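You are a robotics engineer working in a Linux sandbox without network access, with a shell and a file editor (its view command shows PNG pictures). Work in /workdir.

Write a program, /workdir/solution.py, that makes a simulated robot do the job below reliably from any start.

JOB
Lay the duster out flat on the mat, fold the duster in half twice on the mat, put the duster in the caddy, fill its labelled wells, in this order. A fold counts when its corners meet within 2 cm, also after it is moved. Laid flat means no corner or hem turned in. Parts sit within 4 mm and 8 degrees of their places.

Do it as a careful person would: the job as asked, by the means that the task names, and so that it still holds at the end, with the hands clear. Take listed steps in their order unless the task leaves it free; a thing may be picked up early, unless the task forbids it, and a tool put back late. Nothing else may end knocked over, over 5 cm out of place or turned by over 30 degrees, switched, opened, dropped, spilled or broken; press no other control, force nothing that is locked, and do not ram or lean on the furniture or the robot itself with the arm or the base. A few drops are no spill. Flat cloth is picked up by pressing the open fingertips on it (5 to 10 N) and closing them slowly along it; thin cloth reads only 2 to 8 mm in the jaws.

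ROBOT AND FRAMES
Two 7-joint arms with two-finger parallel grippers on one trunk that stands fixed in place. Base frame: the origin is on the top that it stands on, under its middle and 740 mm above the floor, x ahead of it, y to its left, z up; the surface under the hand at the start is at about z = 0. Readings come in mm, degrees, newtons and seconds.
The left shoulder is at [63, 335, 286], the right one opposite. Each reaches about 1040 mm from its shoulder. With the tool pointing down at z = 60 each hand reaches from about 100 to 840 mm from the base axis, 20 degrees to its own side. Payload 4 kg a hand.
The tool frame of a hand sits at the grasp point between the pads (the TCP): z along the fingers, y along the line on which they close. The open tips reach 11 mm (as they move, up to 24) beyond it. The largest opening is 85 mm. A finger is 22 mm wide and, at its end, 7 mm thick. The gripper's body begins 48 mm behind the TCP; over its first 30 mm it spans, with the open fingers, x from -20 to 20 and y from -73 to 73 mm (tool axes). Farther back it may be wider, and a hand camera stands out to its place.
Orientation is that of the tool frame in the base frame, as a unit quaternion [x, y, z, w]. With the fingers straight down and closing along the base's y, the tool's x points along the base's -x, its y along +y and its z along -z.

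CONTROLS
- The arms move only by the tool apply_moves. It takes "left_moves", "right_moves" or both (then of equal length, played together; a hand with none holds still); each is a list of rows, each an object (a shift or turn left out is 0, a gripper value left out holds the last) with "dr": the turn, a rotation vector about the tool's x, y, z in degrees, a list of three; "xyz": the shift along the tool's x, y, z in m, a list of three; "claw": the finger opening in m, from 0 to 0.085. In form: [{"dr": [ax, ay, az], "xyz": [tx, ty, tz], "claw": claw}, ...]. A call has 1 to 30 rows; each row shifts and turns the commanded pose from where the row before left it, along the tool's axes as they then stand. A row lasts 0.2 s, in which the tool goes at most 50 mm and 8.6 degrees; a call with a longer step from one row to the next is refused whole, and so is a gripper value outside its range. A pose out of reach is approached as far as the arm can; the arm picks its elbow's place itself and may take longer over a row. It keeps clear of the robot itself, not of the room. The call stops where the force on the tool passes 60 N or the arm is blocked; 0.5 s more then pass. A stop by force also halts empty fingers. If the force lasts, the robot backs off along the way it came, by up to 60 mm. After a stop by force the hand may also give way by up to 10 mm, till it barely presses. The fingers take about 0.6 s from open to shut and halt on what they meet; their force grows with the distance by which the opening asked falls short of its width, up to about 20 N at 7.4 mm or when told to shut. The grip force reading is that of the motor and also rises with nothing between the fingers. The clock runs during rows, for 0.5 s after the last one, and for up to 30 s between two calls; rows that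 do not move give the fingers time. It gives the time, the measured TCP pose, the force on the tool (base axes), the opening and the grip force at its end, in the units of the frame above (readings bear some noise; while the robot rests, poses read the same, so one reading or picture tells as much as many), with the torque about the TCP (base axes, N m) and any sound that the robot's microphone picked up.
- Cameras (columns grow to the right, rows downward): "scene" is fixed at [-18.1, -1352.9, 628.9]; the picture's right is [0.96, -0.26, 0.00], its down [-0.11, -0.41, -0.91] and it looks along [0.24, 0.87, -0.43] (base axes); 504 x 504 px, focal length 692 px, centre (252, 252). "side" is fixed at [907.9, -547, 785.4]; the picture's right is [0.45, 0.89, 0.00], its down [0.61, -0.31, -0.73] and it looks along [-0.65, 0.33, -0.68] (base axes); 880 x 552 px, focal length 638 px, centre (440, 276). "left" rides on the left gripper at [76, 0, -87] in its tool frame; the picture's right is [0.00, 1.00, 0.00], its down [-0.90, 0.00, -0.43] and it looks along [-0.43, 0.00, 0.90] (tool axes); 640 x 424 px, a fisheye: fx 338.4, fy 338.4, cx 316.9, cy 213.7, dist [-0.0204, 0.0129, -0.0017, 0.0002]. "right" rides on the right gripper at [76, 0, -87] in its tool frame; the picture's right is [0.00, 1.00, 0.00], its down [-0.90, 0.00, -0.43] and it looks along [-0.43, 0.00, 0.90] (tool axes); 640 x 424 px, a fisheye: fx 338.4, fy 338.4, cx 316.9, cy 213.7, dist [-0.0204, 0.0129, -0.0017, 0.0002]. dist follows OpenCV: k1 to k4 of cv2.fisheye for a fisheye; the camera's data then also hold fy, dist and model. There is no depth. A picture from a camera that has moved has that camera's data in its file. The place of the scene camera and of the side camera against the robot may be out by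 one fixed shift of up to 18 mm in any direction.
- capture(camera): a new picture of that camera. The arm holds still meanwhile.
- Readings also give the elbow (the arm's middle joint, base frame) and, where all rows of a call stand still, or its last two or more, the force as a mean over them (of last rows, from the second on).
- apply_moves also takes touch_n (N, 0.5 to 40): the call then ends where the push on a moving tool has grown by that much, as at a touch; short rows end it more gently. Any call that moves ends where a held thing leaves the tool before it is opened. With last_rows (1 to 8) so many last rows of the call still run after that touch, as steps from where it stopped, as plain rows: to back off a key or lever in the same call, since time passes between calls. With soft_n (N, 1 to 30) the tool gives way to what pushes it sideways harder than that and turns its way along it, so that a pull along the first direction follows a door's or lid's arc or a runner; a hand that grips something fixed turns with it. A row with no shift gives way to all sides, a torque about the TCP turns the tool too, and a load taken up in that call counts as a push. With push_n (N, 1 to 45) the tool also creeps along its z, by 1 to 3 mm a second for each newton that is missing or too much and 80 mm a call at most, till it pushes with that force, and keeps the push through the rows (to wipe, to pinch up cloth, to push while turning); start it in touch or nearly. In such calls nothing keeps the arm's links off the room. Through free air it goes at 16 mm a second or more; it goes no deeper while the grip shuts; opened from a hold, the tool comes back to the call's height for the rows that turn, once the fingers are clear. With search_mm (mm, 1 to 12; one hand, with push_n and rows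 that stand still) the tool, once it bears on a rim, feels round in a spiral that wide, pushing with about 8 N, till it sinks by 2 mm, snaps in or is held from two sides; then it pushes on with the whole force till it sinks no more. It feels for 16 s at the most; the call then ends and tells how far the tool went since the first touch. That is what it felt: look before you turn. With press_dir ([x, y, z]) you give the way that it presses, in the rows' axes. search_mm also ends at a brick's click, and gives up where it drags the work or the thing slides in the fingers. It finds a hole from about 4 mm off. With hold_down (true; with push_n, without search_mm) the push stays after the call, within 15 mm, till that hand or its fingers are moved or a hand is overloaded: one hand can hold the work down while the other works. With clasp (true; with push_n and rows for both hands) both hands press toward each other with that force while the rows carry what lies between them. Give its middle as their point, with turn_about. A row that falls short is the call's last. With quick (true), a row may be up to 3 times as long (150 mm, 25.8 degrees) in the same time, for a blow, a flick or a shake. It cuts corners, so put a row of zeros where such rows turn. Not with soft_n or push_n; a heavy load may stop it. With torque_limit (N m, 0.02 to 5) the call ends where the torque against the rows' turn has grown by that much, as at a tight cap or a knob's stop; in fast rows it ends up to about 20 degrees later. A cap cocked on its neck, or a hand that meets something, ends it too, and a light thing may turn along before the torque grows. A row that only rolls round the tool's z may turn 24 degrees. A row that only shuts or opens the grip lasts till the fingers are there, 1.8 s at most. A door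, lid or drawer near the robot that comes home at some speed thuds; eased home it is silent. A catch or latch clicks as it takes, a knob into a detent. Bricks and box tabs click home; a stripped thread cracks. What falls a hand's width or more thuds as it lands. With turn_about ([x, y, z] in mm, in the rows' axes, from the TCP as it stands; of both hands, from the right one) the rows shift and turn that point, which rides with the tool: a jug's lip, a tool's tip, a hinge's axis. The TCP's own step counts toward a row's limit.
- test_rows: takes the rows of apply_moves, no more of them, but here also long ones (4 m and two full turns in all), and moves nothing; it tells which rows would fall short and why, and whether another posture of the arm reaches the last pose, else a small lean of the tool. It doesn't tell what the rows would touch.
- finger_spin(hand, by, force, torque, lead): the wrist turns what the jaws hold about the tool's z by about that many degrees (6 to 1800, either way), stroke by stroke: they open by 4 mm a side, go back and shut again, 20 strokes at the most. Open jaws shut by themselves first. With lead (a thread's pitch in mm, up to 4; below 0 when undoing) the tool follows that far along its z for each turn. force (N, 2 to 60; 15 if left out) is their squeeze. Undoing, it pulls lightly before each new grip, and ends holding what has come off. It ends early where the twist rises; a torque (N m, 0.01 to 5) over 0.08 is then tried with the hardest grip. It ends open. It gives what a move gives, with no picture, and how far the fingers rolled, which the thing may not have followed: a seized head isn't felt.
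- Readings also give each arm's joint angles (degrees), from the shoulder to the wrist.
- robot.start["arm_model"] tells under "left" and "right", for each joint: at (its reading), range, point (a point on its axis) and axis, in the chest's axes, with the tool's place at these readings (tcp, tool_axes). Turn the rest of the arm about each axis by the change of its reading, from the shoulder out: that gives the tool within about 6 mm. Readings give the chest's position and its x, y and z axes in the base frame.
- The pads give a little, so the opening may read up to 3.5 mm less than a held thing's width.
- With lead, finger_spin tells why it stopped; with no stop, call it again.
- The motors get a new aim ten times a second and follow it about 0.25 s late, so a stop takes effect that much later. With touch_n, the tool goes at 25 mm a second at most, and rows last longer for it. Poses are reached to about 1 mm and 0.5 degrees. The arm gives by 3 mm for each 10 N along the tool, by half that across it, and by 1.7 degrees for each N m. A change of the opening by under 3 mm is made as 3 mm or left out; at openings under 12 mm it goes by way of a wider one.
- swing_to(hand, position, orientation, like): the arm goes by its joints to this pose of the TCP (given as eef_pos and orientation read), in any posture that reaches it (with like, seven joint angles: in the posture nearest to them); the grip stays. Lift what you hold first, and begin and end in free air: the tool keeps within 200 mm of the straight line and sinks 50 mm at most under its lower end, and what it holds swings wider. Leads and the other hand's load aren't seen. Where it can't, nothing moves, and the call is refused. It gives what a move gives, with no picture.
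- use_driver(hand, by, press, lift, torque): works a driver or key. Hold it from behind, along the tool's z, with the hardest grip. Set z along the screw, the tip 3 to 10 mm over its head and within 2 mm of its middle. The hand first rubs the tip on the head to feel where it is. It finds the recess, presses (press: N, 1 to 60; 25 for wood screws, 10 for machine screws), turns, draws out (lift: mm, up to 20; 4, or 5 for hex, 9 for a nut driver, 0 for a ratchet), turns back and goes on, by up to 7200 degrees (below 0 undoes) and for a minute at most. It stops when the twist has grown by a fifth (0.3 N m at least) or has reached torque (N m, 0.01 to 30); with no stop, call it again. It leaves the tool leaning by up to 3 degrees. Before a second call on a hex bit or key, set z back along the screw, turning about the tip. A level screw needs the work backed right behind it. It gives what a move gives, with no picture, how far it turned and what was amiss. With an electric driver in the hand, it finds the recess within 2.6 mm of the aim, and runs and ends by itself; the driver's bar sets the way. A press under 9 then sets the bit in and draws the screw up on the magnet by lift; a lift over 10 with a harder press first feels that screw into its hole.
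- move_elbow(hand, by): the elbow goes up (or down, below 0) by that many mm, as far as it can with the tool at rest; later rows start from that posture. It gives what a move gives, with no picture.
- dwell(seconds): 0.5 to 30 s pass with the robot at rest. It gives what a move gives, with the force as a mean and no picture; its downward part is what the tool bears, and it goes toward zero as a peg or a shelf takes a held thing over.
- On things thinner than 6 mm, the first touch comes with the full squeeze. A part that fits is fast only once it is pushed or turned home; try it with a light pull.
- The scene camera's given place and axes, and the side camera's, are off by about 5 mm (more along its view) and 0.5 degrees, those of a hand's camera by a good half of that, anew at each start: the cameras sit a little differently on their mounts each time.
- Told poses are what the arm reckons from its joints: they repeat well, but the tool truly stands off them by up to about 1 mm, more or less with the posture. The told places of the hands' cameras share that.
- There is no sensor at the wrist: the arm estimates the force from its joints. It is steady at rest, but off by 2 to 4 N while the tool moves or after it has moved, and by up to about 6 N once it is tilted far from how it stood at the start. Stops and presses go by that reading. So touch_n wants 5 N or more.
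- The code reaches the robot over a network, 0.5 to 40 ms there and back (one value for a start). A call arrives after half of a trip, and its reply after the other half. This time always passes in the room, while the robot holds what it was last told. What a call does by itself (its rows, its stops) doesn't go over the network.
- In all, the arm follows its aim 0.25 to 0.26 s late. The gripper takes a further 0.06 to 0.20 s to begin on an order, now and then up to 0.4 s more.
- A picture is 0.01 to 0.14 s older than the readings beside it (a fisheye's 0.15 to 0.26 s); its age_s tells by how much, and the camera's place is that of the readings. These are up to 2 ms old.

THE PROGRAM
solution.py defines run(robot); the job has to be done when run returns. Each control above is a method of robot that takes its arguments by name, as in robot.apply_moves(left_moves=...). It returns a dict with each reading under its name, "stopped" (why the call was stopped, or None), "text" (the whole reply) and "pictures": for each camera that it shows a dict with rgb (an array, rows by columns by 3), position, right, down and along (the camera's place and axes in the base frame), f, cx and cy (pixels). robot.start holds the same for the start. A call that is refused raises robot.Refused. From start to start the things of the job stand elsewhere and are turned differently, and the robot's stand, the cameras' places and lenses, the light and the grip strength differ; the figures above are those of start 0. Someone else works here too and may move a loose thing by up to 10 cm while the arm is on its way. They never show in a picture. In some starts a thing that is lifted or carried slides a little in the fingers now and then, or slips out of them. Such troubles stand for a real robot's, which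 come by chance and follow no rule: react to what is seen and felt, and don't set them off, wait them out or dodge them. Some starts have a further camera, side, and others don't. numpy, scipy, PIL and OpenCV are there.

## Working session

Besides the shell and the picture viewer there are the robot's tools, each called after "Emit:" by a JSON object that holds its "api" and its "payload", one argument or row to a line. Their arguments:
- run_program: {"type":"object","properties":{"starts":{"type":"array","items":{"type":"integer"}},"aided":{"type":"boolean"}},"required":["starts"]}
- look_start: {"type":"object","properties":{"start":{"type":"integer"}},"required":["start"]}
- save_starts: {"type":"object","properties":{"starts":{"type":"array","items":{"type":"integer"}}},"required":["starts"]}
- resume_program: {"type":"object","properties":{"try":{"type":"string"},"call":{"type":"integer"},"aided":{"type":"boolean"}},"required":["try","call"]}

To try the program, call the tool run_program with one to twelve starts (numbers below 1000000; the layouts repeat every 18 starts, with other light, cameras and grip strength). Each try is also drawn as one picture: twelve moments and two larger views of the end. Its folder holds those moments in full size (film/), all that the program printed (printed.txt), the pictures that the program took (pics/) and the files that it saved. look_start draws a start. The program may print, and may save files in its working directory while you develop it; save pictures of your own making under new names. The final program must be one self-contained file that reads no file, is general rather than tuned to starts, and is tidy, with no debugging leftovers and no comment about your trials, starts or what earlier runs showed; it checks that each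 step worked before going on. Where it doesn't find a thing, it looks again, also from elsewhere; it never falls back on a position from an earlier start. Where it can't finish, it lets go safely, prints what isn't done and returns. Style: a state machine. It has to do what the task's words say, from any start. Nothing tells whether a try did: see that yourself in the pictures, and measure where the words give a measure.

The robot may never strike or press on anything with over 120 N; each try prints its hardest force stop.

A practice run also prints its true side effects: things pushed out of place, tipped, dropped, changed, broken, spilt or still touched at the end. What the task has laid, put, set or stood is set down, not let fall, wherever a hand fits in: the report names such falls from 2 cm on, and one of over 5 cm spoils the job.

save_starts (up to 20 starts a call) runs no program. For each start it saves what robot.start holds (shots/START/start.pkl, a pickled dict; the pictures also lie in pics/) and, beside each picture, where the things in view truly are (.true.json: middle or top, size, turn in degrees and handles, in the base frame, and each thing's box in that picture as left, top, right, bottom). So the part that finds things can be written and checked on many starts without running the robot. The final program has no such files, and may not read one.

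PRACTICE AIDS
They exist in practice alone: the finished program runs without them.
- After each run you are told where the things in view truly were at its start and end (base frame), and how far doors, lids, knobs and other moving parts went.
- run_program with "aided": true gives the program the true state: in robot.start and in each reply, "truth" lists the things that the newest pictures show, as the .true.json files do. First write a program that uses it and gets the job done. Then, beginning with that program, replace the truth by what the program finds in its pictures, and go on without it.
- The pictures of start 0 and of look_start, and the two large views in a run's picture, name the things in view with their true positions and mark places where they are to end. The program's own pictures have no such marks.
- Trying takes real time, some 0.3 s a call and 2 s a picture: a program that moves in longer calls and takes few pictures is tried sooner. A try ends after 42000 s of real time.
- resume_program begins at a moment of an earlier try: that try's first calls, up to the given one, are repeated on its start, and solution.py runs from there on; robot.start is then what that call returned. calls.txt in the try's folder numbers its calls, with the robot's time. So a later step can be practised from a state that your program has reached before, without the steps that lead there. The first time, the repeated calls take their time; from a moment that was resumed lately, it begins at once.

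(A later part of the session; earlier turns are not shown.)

```bash
cd /workdir; wc -l src/*.py; cat src/p6_states.py
```

```text
   109 src/harness.py
   357 src/p1_core.py
   288 src/p2_view.py
   223 src/p3_items.py
   125 src/p4_cloth.py
   392 src/p5_job.py
   507 src/p6_states.py
  2001 total
# ---------------------------------------------------------------- the job

FLAT_MIDDLE = (83.0, 46.0)                     # where the flat duster clears the robot's feet
SPINE = np.array([[271.0, 224], [-93, 223]])   # where the ends of the first fold lie within reach
HANG = 216.0                                   # the v at which the strip's end is held up
STROKES = down(5, 16, 85), down(45, 28, 35), down(0), down(0, 5)      # how the hands reach its corners
READY = {"right": ([135, 20, 150], down(45, 15, 85), 0), "left": ([0, 250, 170], down(0), 0)}
STEPS = "spread", "lay_anew", "smooth", "fold_once", "align", "put_in", "fill"      # for each stage
NO_CLOTH = 0.7                                 # jaws that are shut farther than this are empty
PLEAT = 1.75, 3.5                              # between these openings the jaws hold one even pleat
TWO_LAYERS = 2.8                               # the least opening of jaws that hold both layers of the strip
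TWO_FACES = 2.1                                # the same, where they hold them flat
OVERHANG = 18.0                                # how far the duster in the tray may seem to reach over its walls
HANDS_APART = 280.0                            # the distance at which the hands can turn freely
MOST_VISITS = {"choose": 200, "recover": 50, "park": 40, "fill": 30}      # for other states: 8


class Job(Porter):
    """The state machine.  Each state does one step, checks it and names the next state."""

    def run(self, state="survey"):
        visits = collections.Counter()
        while state != "done" and visits[state] < MOST_VISITS.get(state, 8):
            visits[state] += 1
            try:
                state = getattr(self, state)()
            except Trouble as trouble:
                print(f"{state}: {trouble}")
                state = "recover"
        self.finish(state == "done")

    def survey(self):
        """Find the caddy, the mat and the items."""
        self.arms.frame = Frame()
        pictures = self.first_look()
        pictures.append(self.find_frame(pictures[-1]))
        self.arms.raise_elbow("left", 20)
        self.find_items([self.view(pictures[2]), self.view(pictures[-1])])
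        return "choose"

    def choose(self):
        """Name the step that is due."""
        if self.to_park():
            return "park"
        return "check" if len(self.filled) == len(ITEMS) else STEPS[self.stage]

    def recover(self):
        """Put down what the hands hold, and look where everything is."""
        self.clear_hands()
        if self.caddy is None:
            return "survey"
        views = [self.view_from(by_camera([420, 150, 360], down(-60, 5)), left=LEFT_ASIDE),
                 self.view_from(self.overhead([220, 60], 470))]
        self.check_caddy(views[1])
        self.find_items(views)
        if self.stage != STOWED:
            self.find_stage()
        return "choose"

    def check(self):
        """See that the duster lies in the tray and each item stands in its well."""
        views = [self.view_from(self.overhead(self.caddy.place(ahead, 60), 330)) for ahead in (-80, 40)]
        for name, item in ITEMS.items():
            parts = [dataclasses.replace(item, bands=((paint, max(start, Caddy.TOP), end, *rest),))
                     for paint, start, end, *rest in item.bands if end > Caddy.TOP + 10]
            score = max(find_standing(views, part, self.caddy.well(name), 8, lambda feet: Caddy.FLOOR)[2] for part in parts)
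            if score < 0.15 and name in trace_wells(views[0], self.caddy):
                self.filled.remove(name)
                raise Trouble(f"the {name} is not seen in its well")
        return "done"

    def finish(self, done):
        """Take the hands clear, and say what is left undone."""
        try:
            self.clear_hands()
        except Trouble as trouble:
            print(f"the hands may not be clear: {trouble}")
        steps = {FLAT: "lay the duster flat", HALVED: "fold it once", QUARTERED: "fold it again",
                 STOWED: "put it in the caddy"}
        left = [step for stage, step in steps.items() if self.stage < stage]
        left += [f"put the {name} in its well" for name in Caddy.WELLS if name not in self.filled]
        print("The job is done." if done else "Not done: " + ", ".join(left or ["the last check"]) + ".")

    def clear_hands(self):
        """Set down an item or lay down the duster, open the hands and raise them."""
        arms = self.arms
        gripping = [hand for hand in HANDS if arms.gap(hand) > NO_CLOTH and arms.now[hand + "_grip_force"] > 8]
        if "right" in gripping and arms.gap("right") > 18:
            arms.go(right=(at(arms.place("right"), 20), None), step=3, touch_n=6)
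        elif gripping and self.stage < QUARTERED and max(arms.place(hand)[2] for hand in gripping) > 140:
            lowered = {"left": ([-20, 260, 40], down(0)), "right": ([0, 60, 40], down(0))}
            if "left" not in gripping:
                arms.go(left=LEFT_ASIDE, slack=60)
            elif "right" not in gripping:
                arms.go(right=([330, -40, 300], down(0)), slack=60)
            arms.go(**{hand: lowered[hand] for hand in gripping}, step=25, slack=60)
        arms.jaws(**{hand: min(85, arms.gap(hand) + 22) for hand in HANDS})
        with contextlib.suppress(Trouble):
            arms.go(**{hand: (at(arms.place(hand), max(HOVER + 30, arms.place(hand)[2])), None) for hand in HANDS},
                    step=30, slack=60)
        if min(arms.place(hand)[2] for hand in HANDS) < HOVER - 30:
            raise Trouble("the hands could not be raised")
        apart = at(arms.place("left") - arms.place("right"), 0)
        if np.linalg.norm(apart) < HANDS_APART - 10:
            arms.shift(left=unit(apart) * HANDS_APART - apart, slack=60)
        arms.raise_elbow("right", 70)

    # ---- the items

    def to_park(self):
        """The items that have to be stood somewhere else first."""
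        return [name for name, (foot, axis) in self.places.items() if name not in self.filled
                and (axis[2] < 0.7 or foot[2] > 8 or in_the_way(foot) and self.stage != STOWED)]

    def neighbours(self, name):
        """The loose items that stand right beside an item."""
        outside = item_points(ITEMS[name], *self.places[name])
        return [other for other, (foot, _) in self.places.items() if other not in (name, *self.filled)
                and min(span(point, foot) for point in outside) < ITEMS[other].width / 2 + 25]

    def park(self):
        """Stand one item that has fallen, or is in the way of the duster or of such an item, on a free place."""
        waiting = sorted(self.to_park(), key=lambda name: -self.places[name][0][1])
        choices = [(name, least) for names, least in ((waiting, 12), (waiting, 5), (self.neighbours(waiting[0]), 1),
                                                      (waiting, 1), (waiting, -4)) for name in names]
        grasps = ((name, least, self.grasp_pose(name, least)) for name, least in choices)
        name, least, grasp = next((choice for choice in grasps if choice[2]), (waiting[0], 0, None))
        if grasp is None or self.doubts > 2:
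            self.doubts = 0
            self.roll_clear(name)
            return "recover"
        if self.sight(name, grasp):
            self.stand_down(name, self.take(name, self.grasp_pose(name, least) or grasp))
        return "choose"

    def fill(self):
        """Stand the next item in its well."""
        name = next(name for name in Caddy.WELLS if name not in self.filled)
        grasp = self.grasp_pose(name, 3, for_well=True)
        for_well = grasp is not None
        grasp = grasp or self.grasp_pose(name, 1) or self.grasp_pose(name, -4)
        if grasp is None:
            raise Trouble(f"the {name} cannot be reached")
        if self.sight(name, grasp):
            hold = self.take(name, self.grasp_pose(name, 1, for_well) or grasp)
            if not for_well:
                self.stand_down(name, hold)
            elif self.insert(name, hold):
                self.filled.append(name)
        return "choose"

    # ---- looking at the duster

    def holding(self, *hands):
        for hand in hands:
            if self.arms.gap(hand) < NO_CLOTH:
                raise Trouble(f"the {hand} hand has no cloth")

    def see_cloth(self, middle, height, reach=300):
        """Take the left hand aside and look down on the duster."""
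        view = self.view_from(self.overhead(middle, height), left=LEFT_ASIDE)
        for hand in HANDS:
            self.arms.raise_elbow(hand, 20)
        self.shape = find_cloth(view, at(middle, 0), reach, MAT_TOP + 3)
        if self.shape is None:
            raise Trouble("the duster was not found")

    def overhang(self):
        """How far the duster, as last seen, reaches over the tray's walls."""
        return np.abs(self.caddy.local(self.shape.outline)[:, :2]).max() - Caddy.TRAY

    def find_stage(self):
        """Look for the duster on the whole bench and tell from its shape how far it has got."""
        self.see_cloth([280, 30], 500, 480)
        if self.stage == HEAPED and self.overhang() < 60:
            return
        self.see_cloth(np.clip(self.shape.middle[:2], [90, -60], [520, 135]), 480 if self.stage < HALVED else 360, 380)
        if self.stage >= HALVED and self.shape.measures(*QUARTER):
            self.stage = STOWED if self.overhang() < OVERHANG else QUARTERED
        elif self.stage >= FLAT and self.shape.measures(*ROUGH_HALF):
            self.stage = HALVED
        else:
            self.stage = OPEN if self.shape.lies_open() else RUMPLED

    def tray_corners(self):
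        """Look into the tray; give the duster's two corners on the mat's side in the tray's frame."""
        for _ in range(2):
            view = self.view_from(by_camera(self.caddy.place(-20, 30, 300), down(self.caddy.heading + 15, -12)))
            if self.check_caddy(view):
                break
        caddy = self.caddy
        tips = [cloth_tip(view, caddy.place(-85, side * 85), 62, 8, caddy.heading + side * 135) for side in (1, -1)]
        if any(tip is None for tip in tips):
            raise Trouble("the duster's corners were not found")
        return [caddy.local(tip) for tip in tips]

    # ---- laying it flat

    def tray_grips(self):
        """For each hand, a corner of the duster in the tray, the place to pinch it at, the rotation and the opening."""
        left, right = self.tray_corners()
        caddy = self.caddy
        place = caddy.place(max(right[0] + 18, -92), max(right[1] + 22, -85), 8)
        grips = {"right": (right, place, down(caddy.heading + 20, 10, caddy.heading), 24)}
        for lean in range(14, 36, 4):
            rot = down(caddy.heading, -lean)
            off_wall = 2 + 11 / math.cos(math.radians(lean)) + 22 * math.tan(math.radians(lean))
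            place = caddy.place(max(left[0] + 12, off_wall - Caddy.TRAY), min(left[1] - 22, 80), 8)
            if self.arms.reaches("left", (at(place, 100), rot)):
                break
        return {**grips, "left": (left, place, rot, 38)}

    def take_corners(self):
        """Pinch and raise two neighbouring corners of the duster in the tray; give the length of hem between the hands."""
        arms, grips = self.arms, self.tray_grips()
        arms.raise_elbow("right", 20)
        empty, insets = list(grips), {}
        for deeper in (0, 6, 12, 3):
            for hand in empty:
                corner, place, rot, opening = grips[hand]
                place = place + along(self.caddy.heading) * deeper
                way = [(*by_tips(place + UP * 60, rot, opening), opening), by_tips(place, rot, opening)]
                if span(arms.place(hand), place) > 100 and hand == "left":
                    way.insert(0, (place + [-110, 50, 200], rot, opening))
                arms.move(**{hand: way})
                arms.pinch([hand], opening, 7)
                insets[hand] = abs(self.caddy.local(place)[1] - corner[1])
            with contextlib.suppress(Trouble):
                arms.shift(left=UP * 75, right=UP * 75, step=25, rest=2)
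            empty = [hand for hand in grips if arms.gap(hand) < NO_CLOTH]
            if not empty:
                return CLOTH - 28 - sum(insets.values())
            arms.go(**{hand: by_tips(place + UP * (60 if hand in empty else 4), rot)
                       for hand, (_, place, rot, _) in grips.items()}, step=25)
        raise Trouble("the duster's corners could not be pinched")

    def spread(self):
        """Lift the duster out of the tray by two neighbouring corners and lay it out."""
        arms, reach = self.arms, self.take_corners()
        level = (arms.place("left") + arms.place("right"))[1] / 2
        arms.move(step=30, rest=5, **both([
            side_by_side([370, 0.7 * level + 15, 206], -90, 220, down(0, -22), down(20, 10, 0)),
            side_by_side([345, 0.3 * level + 50, 336], -90, reach - 25, down(0, -26), down(22)),
            side_by_side([330, 75, 396], -90, reach - 4, *HANGING)]))
        return self.lay_out(reach)

    def pinch_pleats(self, poses):
        """Pinch a pleat with each hand at its pose; once more where one is thin."""
        arms = self.arms
        for push in (5.5, 6.5):
            arms.jaws(left=36, right=36)
            arms.go(**poses)
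            offset = max(arms.force(hand)[2] for hand in HANDS)
            arms.pinch(HANDS, 36, push + min(max(offset - 1, 0), 3))
            arms.shift(left=UP * 3, right=UP * 3, rest=3)
            if min(map(arms.gap, HANDS)) > PLEAT[0]:
                return

    def lay_anew(self):
        """Take a duster that lies badly by the ends of one hem and lay it out again."""
        arms = self.arms
        ends = self.shape.neighbours()
        if ends is None:
            raise Trouble("no corners of the duster were found")
        poses = {}
        for (hand, end), rot in itertools.product(zip(("right", "left"), ends), STROKES[:3]):
            pose = by_tips(at(end, 7), rot, 36)
            if arms.reaches(hand, pose) and self.room_at(pose, None, 36) > -26 and self.caddy.distance(end) > 35:
                poses[hand] = pose
        if not poses:
            raise Trouble("the duster's corners cannot be reached")
        arms.move(**{hand: [(at(place, 190), rot, 36 * (len(poses) - 1)), (place, rot)]
                     for hand, (place, rot) in poses.items()})
        if len(poses) == 1:
            hand, = poses
            way = at({"left": [-40, 325], "right": [60, 100]}[hand] - poses[hand][0][:2], 0)
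            arms.drag(**{hand: unit(way) * min(130, np.linalg.norm(way))})
            arms.shift(**{hand: UP * 130})
            self.see_cloth([110, 100], 500, 380)
            return "lay_anew"
        self.pinch_pleats(poses)
        arms.shift(left=UP * 60, right=UP * 60, step=25, rest=2)
        self.holding(*HANDS)
        width = min(max(span(*ends) - 8, 200), CLOTH - 54)
        arms.move(step=30, **both([side_by_side([120, 110, 190], -90, width, down(-15, 10, 180), down(20, 10, 100)),
                                   side_by_side([330, 75, 396], -90, width, *HANGING)]))
        arms.move(touch_n=8, rest=4, **both([side_by_side([330, 75, 396], -90, CLOTH - 52, *HANGING)]))
        return self.lay_out(span(*map(arms.tips, HANDS)))

    def lay_out(self, reach):
        """Lower the hanging duster onto its hem and draw it down over the mat."""
        arms = self.arms
        self.holding(*HANDS)
        arms.move(step=25, **both([
            side_by_side([330, 75, 346], -90, reach - 4, down(-10, 26, 175), down(25, 5, 90)),
            side_by_side([305, 74, 328], -90, reach - 2, down(-10, 24, 175), down(26, 8, 95)),
            side_by_side([250, 72, 304], -90, reach, down(-10, 22, 175), down(28, 12, 100)),
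            side_by_side([95, 65, 146], -90, reach + 3, down(-15, 10, 180), down(35, 25, 100))]))
        arms.move(step=20, **both([side_by_side([-62, 50, 12], -90, reach, down(-20, 5, 90), down(30, 15, 85))]))
        arms.jaws(left=35, right=35)
        arms.shift(left=[10, 10, 120], right=[10, -5, 120])
        self.see_cloth([90, 45], 480)
        if not self.shape.lies_open():
            raise Trouble("the duster does not lie open")
        self.stage = OPEN
        return "choose"

    def smooth(self):
        """Draw opposite corners to their places with the fingertips, till the duster lies flat and square."""
        sides, patience = [], 3
        for _ in range(14):
            shape = self.shape
            shifts = at(FLAT_MIDDLE, shape.corners[0, 2]) + OUTWARD * (CLOTH / 2 - 2) - shape.corners
            misses = np.linalg.norm(shifts, axis=1)
            if shape.measures(CLOTH - 4, CLOTH - 4, 6) and misses.max() < 13:
                self.stage = FLAT
                return "choose"
            if not shape.lies_open():
                break
            sides.append(shape.sides)
            longest = np.max(sides[-3:], axis=0)
            blunt = max((longest.argmin(), (longest.argmin() + 1) % 4), key=lambda end: shape.bluntness[end])
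            if len(sides) >= patience + 2 * (shape.bluntness[blunt] < 22) and longest.min() < CLOTH - 20:
                self.stroke({blunt: ([55, 55, 0], -OUTWARD[blunt] * 70)})
                sides, patience = [], 5
            else:
                pair = (0, 2) if misses[::2].max() > misses[1::2].max() else (1, 3)
                self.stroke({i: ([24, 15, 0], shifts[i] * min(1, 60 / misses[i])) for i in pair})
            self.see_cloth([90, 45], 480)
        print("smooth: the duster does not lie flat")
        self.stage = RUMPLED
        return "choose"

    def stroke(self, strokes):
        """Draw the duster along by some corners, each given with how far inside it to press, and the shift.

        Drawn outward, a corner pulls the cloth flat; drawn inward, it rolls out what is turned under.
        """
        arms, ways, shifts = self.arms, {}, {}
        for i, (inside, shift) in strokes.items():
            hand = "right" if i < 2 or i + 1 in strokes else "left"
            pose = by_tips(at(self.shape.corners[i] - OUTWARD[i] * inside, 4.5), STROKES[i])
            ways[hand], shifts[hand] = [READY[hand], (pose[0] + UP * 70, pose[1]), pose], shift
        arms.move(**ways)
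        arms.drag(**shifts)
        arms.move(**{hand: [(arms.place(hand) + UP * 80, None), READY[hand]] for hand in ways})

    # ---- folding it and putting it away

    def midway(self):
        """The v halfway between the two corners beside the left hand, as its camera shows them."""
        view = View(self.arms.robot.capture(camera="left")["pictures"]["left"], self.arms.frame, white=self.white)
        tips = [cloth_tip(view, self.arms.tips("left") + [-28, side * 150, 0], 70, 4, side * 115) for side in (-1, 1)]
        return np.mean([math.nan if tip is None else tip[1] for tip in tips])

    def fold_once(self):
        """Lift the duster by the ends of its middle line and lay the two halves down together."""
        arms, corners = self.arms, self.shape.corners
        ends = (corners[0] + corners[3]) / 2, (corners[1] + corners[2]) / 2
        heading, distance = heading_of(ends[1] - ends[0]), span(*ends) - 56
        middle, rot = sum(ends) / 2 - [0, 2, 0], down(heading)
        places = [middle + along(heading) * side * distance / 2 for side in (-1, 1)]

        def line(*places):
            return both(side_by_side(place, 0, distance - 2, down(0), down(0)) for place in np.array(places, float))

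        def pleated():
            return all(PLEAT[0] < arms.gap(hand) < PLEAT[1] for hand in HANDS)

        def over_ends(height):
            return {hand: by_tips(at(place, height), rot, 36) for hand, place in zip(HANDS, places)}

        arms.go(right=(at(places[1], 170), rot, 36), left=(at(places[0] + [15, 60, 0], 190), rot, 36))
        arms.go(**over_ends(60), rest=1)
        midway = self.midway()
        self.pinch_pleats(over_ends(6))
        if not pleated():
            raise Trouble("the duster was not pinched evenly")
        arms.move(step=25, rest=1, **line((102, middle[1], 60)))
        if not pleated() or abs(self.midway() - midway + 3) > 7:
            arms.move(step=15, **line((middle[0], middle[1], 12)))
            raise Trouble("the duster does not rise evenly")
        arms.move(step=25, rest=4, **line((106, middle[1], 195)))
        arms.move(step=10.5, **line((102, middle[1] - 70, 195)))
        self.holding(*HANDS)
        arms.move(step=20, **line((96, 30, 150), (92, 62, 120), (88, 120, 65), (85, 172, 20), (84, 208, 12)))
        arms.jaws(left=36, right=36)
        arms.shift(left=UP * 90, right=UP * 90)
        self.see_cloth([90, 135], 330)
        if not self.shape.measures(*ROUGH_HALF):
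            raise Trouble("the first fold is not even")
        self.stage = HALVED
        return "choose"

    def align(self):
        """Where the strip has shifted or is wrinkled, draw the ends of its fold to their places."""
        for _ in range(5):
            misses = SPINE - self.shape.corners[2:, :2]
            shifts = np.c_[np.clip(misses, [-110, 0], [110, 60]), [0, 0]]
            if not self.shape.measures(*ROUGH_HALF) or self.shape.hems_span() > CLOTH + 18:
                break
            if self.shape.measures(*HALF) and np.abs(shifts).max() < 22:
                return "fold_twice"
            self.stroke({2: ([25, 12, 0], shifts[0]), 3: ([25, 12, 0], shifts[1])})
            self.see_cloth([110, 135], 360)
        print("align: the first fold is not even")
        self.stage = RUMPLED
        return "choose"

    def lift_spine(self):
        """Pinch the strip's near end at its fold with the left hand, and raise it."""
        arms, corners = self.arms, self.shape.corners
        outward = heading_of(corners[2] + corners[1] - corners[3] - corners[0])
        place = self.shape.end_at(corners[2, 1] - 13) - along(outward) * 21
        rot = tip_over(90, 3) * down(88 + outward, 8, outward)
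        arms.move(left=[([90, 250, 220], down(60), 54), by_tips(place + UP * 100, rot, 54)],
                  right=[([300, 50, 180], down(120, 15, -15)), by_camera([place[0] + 75, HANG - 105, 200], down(150, 28, -15))])
        for push in (6, 7.5, 9):
            arms.move(left=[by_tips(place + UP * height, rot, 54) for height in (40, 9)])
            arms.pinch(["left"], 54, push, inward=-along(outward))
            if arms.gap("left") > TWO_LAYERS:
                grip = at(arms.tips("left"), 0)
                arms.move(left=[by_tips(grip + [8, 2, 25], across(0, 8)), by_tips([grip[0] - 5, HANG, 92], across(-25, 10))],
                          step=15, rest=2)
                return
            arms.jaws(left=54)
        raise Trouble("the strip's end could not be pinched")

    def take_hems(self):
        """Take the corner that hangs from the left hand by its faces, so that it gets no crease."""
        arms = self.arms
        lookout, rot = arms.pose("right"), down(145, 55, -5)
        for deeper, behind in ((0, 7), (3, 12), (6, 3), (3, 19), (6, 12)):
            self.holding("left")
            tip = cloth_tip(self.view(), arms.tips("left") + [50, -85, 0], 70, 2, -5)
            if tip is not None:
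                place = by_tips([tip[0] - 34 - deeper, 0.6 * tip[1] + 0.4 * (HANG - 95) + 21, 12], rot)[0]
                around = place + [0, behind, 2]
                before = around - rot.apply(UP) * 55
                arms.move(right=[(before, rot, 46), (around, rot), (around, rot, 34), (place, rot)], step=15)
                arms.jaws(right=0)
                if arms.gap("right") > TWO_FACES:
                    return
                arms.move(right=[(None, None, 34), (before, rot), (*lookout, 85)], rest=2)
        arms.go(left=by_tips(at(arms.tips("left") + [10, 60, 0], 14), across(0, 8)), step=15)
        raise Trouble("the strip's hanging corner was not caught")

    def fold_twice(self):
        """Hold the strip's near end by both corners, draw it clear of the trunk and turn it over onto the far end."""
        arms = self.arms
        self.lift_spine()
        self.take_hems()
        corner, heading = np.array([10.0, 60.0, 0.0]), 0.0
        arms.move(**page_poses(corner - along(0) * 35, heading, 0, 1), step=15)
        for first, last in ((0, 4), (4, 6)):
            self.holding(*HANDS)
            arms.move(**page_poses(corner, heading, first, last), step=20, rest=1)
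            view = self.view()
            seen = cloth_tip(view, corner, 55, 5, -135)
            corner = corner if seen is None else at(seen, 0)
            seen = None if first else cloth_tip(view, corner + [0, 175, 0], 50, 10, 135)
            heading = heading if seen is None else np.clip(heading_of(seen - corner) - 87.5, -8, 8)
        arms.move(**page_poses(corner, heading, 6, 7), step=20)
        arms.jaws(right=20)
        place = arms.place("right")
        arms.move(right=[(place + [-40, -6, 16], None), (place + [-45, -30, 70], None)], step=15)
        arms.jaws(left=44)
        arms.shift(left=[-45, 0, -2], step=10)
        arms.go(left=(arms.place("left") + [0, 50, 120], None), right=(arms.place("right") + [70, 0, 50], across(0, 0)))
        self.lead = 45.0
        self.see_cloth([105, 135], 300)
        if not self.shape.measures(*QUARTER):
            raise Trouble("the second fold is not even")
        self.stage = QUARTERED
        return "choose"

    def put_in(self):
        """Take the folded duster by its closed corner, which ties all the layers, and draw it into the tray."""
        arms, shape = self.arms, self.shape
        self.check_caddy(self.view_from(self.overhead(self.caddy.place(-90, 130), 300)))
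        caddy = self.caddy
        corner = shape.corners[np.argmax(shape.corners @ along(self.lead))]
        outward = heading_of(corner - shape.middle) - 45
        place = at(corner - along(outward) * 10 - along(outward + 90) * 20, 0 if caddy.distance(corner) > 0 else 4)
        rot = down(outward + 90, 12, outward)
        arms.move(right=[(*by_tips(place + UP * 90, rot, 52), 52), by_tips(place + UP * 14, rot, 52)])
        arms.pinch(["right"], 52, inward=-along(outward))
        way = [(np.array([205.0, 195, 30]), -10), (np.array([255.0, 145, 40]), -30)]
        way += [(caddy.place(ahead, left, z), caddy.heading + turn) for ahead, left, z, turn in INTO_TRAY]
        onward = along(caddy.heading - 45)
        way = [step for step in way[:-1] if (step[0] - place) @ onward > 20] + way[-1:]
        for part in way[:2], way[2:-3], way[2:][-3:]:
            self.holding("right")
            if part:
                arms.move(right=[by_tips(tips, down(turn + 90, 18, turn)) for tips, turn in part], step=20)
                self.lead = 22 + part[-1][1] * 0.75 if arms.gap("right") > NO_CLOTH else self.lead - 15
        arms.jaws(right=25)
        arms.shift(right=along(caddy.heading - 90) * 15 + UP * 80)
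        self.see_cloth(caddy.place(0, 30)[:2], 330, 250)
        if self.overhang() > OVERHANG or not self.shape.measures(*QUARTER):
            raise Trouble("the duster does not lie folded in the tray")
        self.stage = STOWED
        return "choose"


def run(robot):
    Job(robot).run()
```

```bash
cd /workdir; cat src/p1_core.py src/p4_cloth.py
```

```text
"""Lay the duster flat, fold it twice, put it in the caddy and fill the caddy's wells.

Lengths are in mm and angles in degrees.  Once the mat has been found, places are given in the
mat's frame: the origin is its middle, u runs along an edge toward the caddy, v to the left of
that, z up.  Headings count from u toward v.
"""
import collections
import contextlib
import dataclasses
import functools
import itertools
import math
import re

import cv2
import numpy as np
from scipy import ndimage, optimize
from scipy.spatial.transform import Rotation

UP = np.array([0.0, 0.0, 1.0])
HANDS = ("left", "right")
CAMERA = np.array([76.0, 0.0, -87.0])      # a hand camera in its tool frame
WRIST = 310.0                              # from the TCP back to the wrist
MAT_TOP = 2.0
CLOTH = 360.0                              # the duster's side
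WALL = 438.0                               # the hands stay at lower v than this


class Trouble(Exception):
    """A step did not go as it should."""


# ---------------------------------------------------------------- geometry

def along(heading):
    """The level unit vector with this heading."""
    return np.array([math.cos(math.radians(heading)), math.sin(math.radians(heading)), 0.0])


def heading_of(vector):
    return math.degrees(math.atan2(vector[1], vector[0]))


def wrap(angle, period=360.0):
    return (angle + period / 2) % period - period / 2


def at(point, z):
    """The point moved to height z."""
    return np.array([point[0], point[1], z], float)


def span(a, b):
    """The level distance between two points."""
    return math.hypot(a[0] - b[0], a[1] - b[1])


def tip_over(toward, angle):
    return Rotation.from_rotvec(along(toward + 90) * math.radians(angle))


def down(camera, lean=0.0, toward=None):
    """Fingers down, the camera on the side given by a heading, the wrist leaning to another."""
    upright = Rotation.from_euler("z", camera + 180, degrees=True) * Rotation.from_quat([0, 1, 0, 0])
    return tip_over(camera if toward is None else toward, lean) * upright


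def attitude(rot):
    """The camera's heading, and the lean as a rotation vector in axes turned by that heading."""
    fingers = rot.apply(UP)
    lean = tip_over(heading_of(-fingers), math.degrees(math.atan2(span(fingers, UP), -fingers[2])))
    camera = heading_of((lean.inv() * rot).apply([1, 0, 0]))
    return camera, Rotation.from_euler("z", -camera, degrees=True).apply(lean.as_rotvec())


def without_lean(pose):
    return pose[0], down(attitude(pose[1])[0])


def by_tips(tips, rot, gap=0.0):
    """The pose that has the lowest edge of the fingertips at a point."""
    beyond = math.sqrt(57.5 ** 2 - (gap / 2 - 5.5) ** 2) - 33
    tcp = np.asarray(tips, float) - rot.apply(UP) * beyond + UP * 11 * abs(rot.apply([1, 0, 0])[2])
    return tcp, rot


def by_camera(place, rot):
    """The pose that has the hand's camera at a point."""
    return np.asarray(place, float) - rot.apply(CAMERA), rot


class Frame:
    """A level frame, given in the base frame."""

    def __init__(self, origin=(0, 0, 0), heading=0.0):
        self.origin = at(origin, 0)
        self.turn = Rotation.from_euler("z", heading, degrees=True)

    def to_base(self, point):
        return self.origin + self.turn.apply(np.asarray(point, float))

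    def from_base(self, point):
        return self.turn.inv().apply(np.asarray(point, float) - self.origin)


# ---------------------------------------------------------------- arms

class Chain:
    """The joints of one arm, in the base frame."""

    def __init__(self, model, chest):
        self.zero = np.array(model["at"])
        self.limits = np.array(model["range"])
        self.points = np.array(model["point"]) + chest
        self.axes = np.array(model["axis"]) / np.linalg.norm(model["axis"], axis=1)[:, None]
        self.tcp = np.array(model["tcp"]) + chest
        self.tool = Rotation.from_matrix(np.array(model["tool_axes"]).T).as_matrix()

    def forward(self, angles):
        rot, shift, points, axes = np.eye(3), np.zeros(3), [], []
        for point, axis, angle in zip(self.points, self.axes, angles - self.zero):
            points.append(rot @ point + shift)
            axes.append(rot @ axis)
            turn = cv2.Rodrigues(axes[-1] * math.radians(angle))[0]
            rot, shift = turn @ rot, turn @ (shift - points[-1]) + points[-1]
        return rot @ self.tcp + shift, rot @ self.tool, np.array(points), np.array(axes)

    def solve(self, place, rot):
        """Joint angles with the elbow up, and by how much they miss the pose."""
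        out = heading_of(place - rot.apply(UP) * WRIST - self.points[0])
        sign = np.sign(self.axes[0][2])
        angles = np.array([sign * out, 20, 0, 100, 0, 60, -sign * wrap(out - heading_of(rot.apply([1, 0, 0])))])
        goal = rot.as_matrix()
        for _ in range(60):
            tcp, tool, points, axes = self.forward(angles)
            miss = np.r_[place - tcp, 300 * cv2.Rodrigues(goal @ tool.T)[0].ravel()]
            jacobian = np.vstack([np.cross(axes, tcp - points).T, 300 * axes.T])
            inverse = jacobian.T @ np.linalg.inv(jacobian @ jacobian.T + 100 * np.eye(6))
            elbow_up = np.array([0, 0, -0.5 * math.radians(angles[2]), 0, 0, 0, 0])
            change = inverse @ miss + elbow_up - inverse @ (jacobian @ elbow_up)
            change *= min(1.0, 0.4 / max(np.abs(change).max(), 1e-9))
            angles = np.clip(angles + np.degrees(change), self.limits[:, 0], self.limits[:, 1])
            if np.abs(change).max() < 1e-3:
                break
        return angles, np.linalg.norm(miss)


class Arms:
    """Both arms, moved by poses in the work frame."""

    def __init__(self, robot):
        self.robot = robot
        self.now = robot.start
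        self.frame = Frame()
        chest = np.array(robot.start["chest position"])
        self.chains = {hand: Chain(robot.start["arm_model"][hand], chest) for hand in HANDS}

    def pose(self, hand):
        return (self.frame.from_base(self.now[hand + "_eef_pos"]),
                self.frame.turn.inv() * Rotation.from_quat(self.now[hand + "_orientation"]))

    def place(self, hand):
        return self.pose(hand)[0]

    def tips(self, hand):
        """Where the tips of a shut hand are."""
        place, rot = self.pose(hand)
        return place + rot.apply(UP) * 24

    def gap(self, hand):
        return self.now[hand + "_finger_gap"]

    def force(self, hand):
        return self.frame.turn.inv().apply(self.now[hand + "_wrist_force"])

    def foot(self, hand):
        return at(self.frame.from_base(self.chains[hand].points[0]), 0)

    def posture(self, hand, pose):
        return self.chains[hand].solve(self.frame.to_base(pose[0]), self.frame.turn * pose[1])

    def call(self, name, **arguments):
        try:
            self.now = getattr(self.robot, name)(**arguments)
        except self.robot.Refused as refusal:
            raise Trouble(f"a move was refused: {refusal}") from refusal
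        return self.now["stopped"]

    def between(self, hand, start, end):
        """The way from one pose to another, as a function of 0 to 1, rolling as the wrist allows."""
        (camera0, lean0), (camera1, lean1) = attitude(start[1]), attitude(end[1])
        out0, out1 = (heading_of(p - rot.apply(UP) * WRIST - self.foot(hand)) for p, rot in (start, end))
        roll = wrap(out1 - out0) + wrap(camera1 - out1) - wrap(camera0 - out0)
        if abs(wrap(roll)) < 60:
            roll = wrap(roll)

        def pose(share):
            camera = camera0 + roll * share
            lean = Rotation.from_euler("z", camera, degrees=True).apply(lean0 + (lean1 - lean0) * share)
            return start[0] + (end[0] - start[0]) * share, Rotation.from_rotvec(lean) * down(camera)
        return pose

    def move(self, step=45.0, rest=0, slack=12.0, again=True, **arguments):
        """Take the hands through lists of (place, rotation[, gap]); None keeps what was.

        Returns True where a touch that was asked for ended the move.
        """
        ways = {hand: arguments.pop(hand) for hand in HANDS if hand in arguments}
        ends = {hand: self.pose(hand) for hand in ways}
        rows, trails = {hand: [] for hand in ways}, {hand: [] for hand in ways}
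        for stage in zip(*ways.values()):
            legs, count = {}, 1
            for hand, (place, rot, *gap) in zip(ways, stage):
                start = ends[hand]
                ends[hand] = (start[0] if place is None else np.asarray(place, float),
                              start[1] if rot is None else rot)
                leg = self.between(hand, start, ends[hand])
                rate = max((leg(s)[1].inv() * leg(s + 0.01)[1]).magnitude() for s in (0, 0.5, 0.99)) * 100
                count = max(count, math.ceil(np.linalg.norm(ends[hand][0] - start[0]) / step),
                            math.ceil(math.degrees(rate) / 8.2))
                legs[hand] = leg, {"claw": gap[0] / 1000} if gap else {}
            for hand, (leg, claw) in legs.items():
                poses = [leg(i / count) for i in range(count + 1)]
                trails[hand] += poses[:-1]
                rows[hand] += [{"xyz": (rot0.inv().apply(place1 - place0) / 1000).tolist(),
                                "dr": (rot0.inv() * rot1).as_rotvec(degrees=True).tolist(), **claw}
                               for (place0, rot0), (place1, rot1) in zip(poses, poses[1:])]
        rows = {hand: some + [{}] * rest for hand, some in rows.items()}
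        for first in range(0, len(next(iter(rows.values()))), 30):
            part = {hand + "_moves": some[first:first + 30] for hand, some in rows.items()}
            stopped = self.call("apply_moves", **part, **arguments)
            if stopped and "as much as was asked" in stopped:
                return True
            if stopped and "left the tool" in stopped and min(map(self.gap, ways)) > 20:
                return self.go(step=step, rest=rest, slack=slack, **ends, **arguments)
            if stopped and "blocked" in stopped and again:
                row = max(0, first + int(re.search(r"row (\d+)|$", stopped)[1] or 0) - 5)
                self.go(again=False, slack=60, **{hand: trail[:row + 1][-1] for hand, trail in trails.items()})
            if stopped:
                raise Trouble(f"a move was stopped: {stopped}")
        for hand, (place, rot) in ends.items():
            reached, turned = self.pose(hand)
            if np.linalg.norm(reached - place) > slack or (turned.inv() * rot).magnitude() > 0.15:
                if again:
                    return self.go(step=step, rest=rest, slack=slack, again=False, **ends, **arguments)
                raise Trouble("a move fell short of its pose")
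        return False

    def go(self, **arguments):
        """Like move, with one pose for a hand."""
        return self.move(**{key: [value] if key in HANDS else value for key, value in arguments.items()})

    def shift(self, **arguments):
        """Like go, with a shift for a hand."""
        return self.go(**{key: (self.place(key) + value, None) if key in HANDS else value
                          for key, value in arguments.items()})

    def jaws(self, **gaps):
        """Set the openings, and wait till the fingers stand."""
        self.go(**{hand: (None, None, gap) for hand, gap in gaps.items()}, rest=1)
        self.await_fingers(gaps)

    def await_fingers(self, gaps):
        for _ in range(3):
            before = {hand: self.gap(hand) for hand in gaps}
            if all(abs(before[hand] - gap) < 4 for hand, gap in gaps.items()):
                break
            self.call("dwell", seconds=0.5)
            if all(abs(before[hand] - self.gap(hand)) < 0.5 for hand in gaps):
                break

    def pinch(self, hands, opening, push=6.0, inward=None):
        """Press the open fingertips on cloth and shut them slowly.

        With inward, the hand follows so that only the outer finger slides, in that direction.
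        """
        gaps = [opening, *np.arange(opening - 5.5, 11.9, -5.5), 0.0]
        arguments = {}
        for hand in hands:
            to_tool = self.pose(hand)[1].inv()
            follow = np.zeros(3) if inward is None else to_tool.apply(inward) / 2000
            closing = [{"claw": gap / 1000, "xyz": (follow * (wider - gap)).tolist()}
                       for wider, gap in zip(gaps, gaps[1:])]
            arguments[hand + "_moves"] = [{}] * 3 + closing + [{}] * 3
            if len(hands) == 1:
                arguments["press_dir"] = to_tool.apply(-UP).tolist()
        stopped = self.call("apply_moves", push_n=push, **arguments)
        if stopped:
            raise Trouble(f"a pinch was stopped: {stopped}")

    def drag(self, **shifts):
        """Press the fingertips on cloth and draw it along by a shift for each hand."""
        count = int(max(map(np.linalg.norm, shifts.values())) / 6) + 1
        steps = {hand: self.pose(hand)[1].inv().apply(shift) / count / 1000 for hand, shift in shifts.items()}
        rows = {hand + "_moves": [{}] * 6 + [{"xyz": step.tolist()}] * count + [{}] for hand, step in steps.items()}
        stopped = self.call("apply_moves", push_n=6.5, **rows)
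        if stopped:
            raise Trouble(f"a stroke was stopped: {stopped}")

    def settle(self, hand):
        """Sink the last few mm, till the hand or what it holds bears lightly on something."""
        downward = self.pose(hand)[1].inv().apply(-UP).tolist()
        self.call("apply_moves", **{hand + "_moves": [{}] * 8}, push_n=5, press_dir=downward)

    def swing(self, hand, pose):
        """Go to a pose by the joints, into the posture with the elbow up."""
        stopped = self.call("swing_to", hand=hand, position=self.frame.to_base(pose[0]).tolist(),
                            orientation=(self.frame.turn * pose[1]).as_quat().tolist(),
                            like=self.posture(hand, pose)[0].tolist())
        if stopped:
            raise Trouble(f"a swing was stopped: {stopped}")

    def stations(self, hand, start, end):
        """Poses a small turn apart, from one pose to another."""
        count = int((start[1].inv() * end[1]).magnitude() / 0.3) + 2
        return [self.between(hand, start, end)(share) for share in np.linspace(0, 1, count)]

    def can_tilt(self, hand, pose):
        """Whether the hand gets from upright into a leaning pose with the elbow up and without a jump."""
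        poses = self.stations(hand, without_lean(pose), pose)
        return (all(self.reaches(hand, station) for station in poses)
                and np.abs(np.diff([self.posture(hand, station)[0] for station in poses], axis=0)).max() < 48)

    def tilt(self, hand, pose):
        """Go to a pose by short swings; in rows the elbow would sink on the way."""
        for station in self.stations(hand, self.pose(hand), pose)[1:]:
            self.swing(hand, station)

    def raise_elbow(self, hand, allowed=45):
        """Bring an elbow that has sunk to one side back up, in free air, if there is a way."""
        if abs(self.now[hand + "_joint angles"][2]) > allowed:
            with contextlib.suppress(Trouble):
                self.swing(hand, self.pose(hand))

    def reaches(self, hand, pose):
        """Whether the arm has this pose well within its range."""
        chain = self.chains[hand]
        wrist = self.frame.to_base(pose[0] - pose[1].apply(UP) * WRIST)
        if not 262 < np.linalg.norm(wrist - chain.points[1]) < 722:
            return False
        angles, miss = self.posture(hand, pose)
        room = np.minimum(angles - chain.limits[:, 0], chain.limits[:, 1] - angles)
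        return miss < 3 and bool(np.all(room > [5, 5, 5, 2, 5, 8, 18]))

    def route(self, hand, pose):
        """The poses by which a raised hand gets to another: straight, or by way of upright ones at an easy reach."""
        start = self.pose(hand)
        way = [self.between(hand, start, pose)(share) for share in (0.1, 0.3, 0.5, 0.7, 0.9)]
        wrists = np.array([place - rot.apply(UP) * WRIST for place, rot in way])
        shoulder = self.frame.from_base(self.chains[hand].points[1])
        if np.linalg.norm(wrists - shoulder, axis=1).max() < 724 and wrists[:, 1].max() < WALL - 63:
            return [pose]
        stations = []
        for place, rot in (start, pose):
            inward = along(heading_of(shoulder - place)) * np.clip(span(shoulder, place) - 480, 0, 130)
            stations.append(without_lean((place + inward, rot)))
        return [*stations, pose]
# ---------------------------------------------------------------- the duster

OUTWARD = np.array([[-1.0, -1, 0], [1, -1, 0], [1, 1, 0], [-1, 1, 0]])      # toward each corner
HALF = CLOTH, CLOTH / 2 - 6, 18                   # the folded duster's length and width, and their tolerance
ROUGH_HALF = CLOTH - 10, CLOTH / 2 - 10, 40
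QUARTER = CLOTH / 2 - 2, CLOTH / 2 - 2, 19


class Shape:
    """The duster's outline from above, with its corners at (-u, -v), (+u, -v), (+u, +v) and (-u, +v)."""

    def __init__(self, area, outline):
        self.area, self.outline = area, outline
        turn = wrap(cv2.minAreaRect(outline[:, :2].astype(np.float32))[2], 90)
        diagonals = Rotation.from_euler("z", turn, degrees=True).apply(unit(OUTWARD))
        corners, bluntness = [], []
        for diagonal in diagonals:
            depth = (outline @ diagonal).max() - outline @ diagonal
            corners.append(outline[depth < 1.5].mean(0) + diagonal * 2)
            bluntness.append(np.ptp(outline[depth < 6] @ np.cross(UP, diagonal)))
        self.corners, self.bluntness = np.array(corners), np.array(bluntness)
        self.middle = self.corners.mean(0)
        self.sides = np.linalg.norm(np.roll(self.corners, -1, 0) - self.corners, axis=1)

    def measures(self, length, width, tolerance):
        """Whether it is a whole rectangle of this size along u and v."""
        return (np.abs(self.sides - [length, width] * 2).max() < tolerance
                and self.area > 0.9 * (length - tolerance / 2) * (width - tolerance / 2))

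    def lies_open(self):
        """Whether it lies on the mat in one layer, but for its corners or a ridge."""
        return self.measures(CLOTH, CLOTH, 120) and span(self.middle, (90, 60)) < 110

    def end_at(self, level):
        """The point of the outline that lies farthest toward +u, within a finger's width of a value of v."""
        return np.array([self.outline[np.abs(self.outline[:, 1] - level) < 11, 0].max(), level, 0.0])

    def hems_span(self):
        """How far the strip's two hems reach along it together; more than its length where they do not match."""
        hems = self.outline[self.outline[:, 1] < self.middle[1] - 25]
        return np.ptp(hems @ unit(self.corners[2] - self.corners[3]))

    def neighbours(self):
        """Places just inside the two points that look most like the ends of one hem; the right one first."""
        if self.measures(*ROUGH_HALF):
            return [self.corners[i] - OUTWARD[i] * [26, 32, 0] for i in (1, 0)]
        steps = np.linalg.norm(np.roll(self.outline, -1, 0) - self.outline, axis=1)
        marks = np.arange(0, steps.sum(), 3.0)
        points = self.outline[np.searchsorted(np.cumsum(steps), marks)]
        back, ahead = (unit(np.roll(points, shift, 0) - points) for shift in (11, -11))
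        angles = np.degrees(np.arccos(np.clip((back * ahead).sum(1), -1, 1)))
        places = points + unit(back + ahead) * 33
        contour = self.outline[:, :2].astype(np.float32)
        tips = [i for i in np.flatnonzero(angles == ndimage.minimum_filter1d(angles, 21, mode="wrap"))
                if angles[i] < 150 and cv2.pointPolygonTest(contour, places[i, :2].tolist(), True) > 8]

        def cost(pair):
            one, other = pair
            hem = abs(wrap(marks[one] - marks[other], steps.sum()))
            return (np.abs(angles[list(pair)] - 88).sum() + 0.3 * abs(hem - CLOTH)
                    + 0.1 * abs(span(points[one], points[other]) - CLOTH) + 0.04 * (points[one] + points[other])[0])

        pairs = [pair for pair in itertools.combinations(tips, 2) if 150 < span(*places[list(pair)]) < CLOTH - 25]
        return sorted(places[list(min(pairs, key=cost))], key=lambda place: place @ along(115)) if pairs else None


def cloth_mask(plan):
    mask = tidy(is_cloth(plan.rgb), 3)
    return cv2.morphologyEx(mask.astype(np.uint8), cv2.MORPH_CLOSE, np.ones((5, 5), np.uint8)) > 0


def find_cloth(view, middle, reach, z):
    """The shape of the duster, lying at about height z, or None."""
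    plan = Plan(view, middle, reach, z)
    patches = plan.outlines(cloth_mask(plan))
    return Shape(*patches[0]) if patches and patches[0][0] > 6000 else None


def cloth_tip(view, middle, reach, z, heading):
    """The point of the duster near a place that lies farthest toward a heading, or None."""
    plan = Plan(view, middle, reach, z, 0.7)
    patches = [points for area, points in plan.outlines(cloth_mask(plan)) if area > 200]
    if not patches:
        return None
    points = np.vstack(patches)
    tip = points[np.argmax(points @ along(heading))]
    return tip if np.abs(tip - middle)[:2].max() < reach - 3 else None


def across(lean_u, lean_v):
    """Jaws closing along u and the camera toward +v, then leant toward +u and +v."""
    return tip_over(90, lean_v) * down(90, lean_u, 0)


HANGING = down(-10, 28, 175), down(25, 5, 90)      # the left and the right hand, holding the duster up

# The folded duster's way into the tray: its closed corner's place in the tray's frame, and the turn.
INTO_TRAY = (-130, 175, 55, -65), (-66, 118, 65, -85), (-12, 54, 65, -95), (40, -10, 55, -95), (71, -58, 22, -95)

# The second fold turns the strip's end over like a page.  Each entry gives the fingertips' distance along
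# the strip from the fold, their height, and how the hand leans toward +u and +v.
PAGE = {
    "left": [(140, 42, 0, 8), (110, 72, -8, 10), (66, 104, -8, 14), (6, 120, -5, 14),
             (-58, 98, -6, 10), (-113, 55, -6, 8), (-147, 17, -6, 6)],
    "right": [(142, 42, 50, 0), (110, 70, 42, 0), (60, 105, 18, -5), (0, 120, -15, -5),
              (-68, 98, -38, -3), (-123, 55, -43, 0), (-164, 15, -43, 0)],
}
FROM_HEMS = {"left": 152.0, "right": 35.0}


def page_poses(corner, heading, first, last):
    """Both hands' poses on a part of the way over, given the hems' corner that lies still and the strip's heading."""
    return {hand: [by_tips(at(corner + along(heading) * (CLOTH / 2 + ahead) + along(heading + 90) * FROM_HEMS[hand], z),
                           across(*leans)) for ahead, z, *leans in PAGE[hand][first:last]] for hand in HANDS}


def side_by_side(middle, heading, distance, left, right):
    """Poses for the two hands' fingertips on a level line, the right one toward the heading."""
    half = along(heading) * distance / 2
    return by_tips(middle - half, left), by_tips(middle + half, right)


def both(pairs):
    """Pairs of poses as the arguments of a move."""
    return dict(zip(HANDS, map(list, zip(*pairs))))
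```

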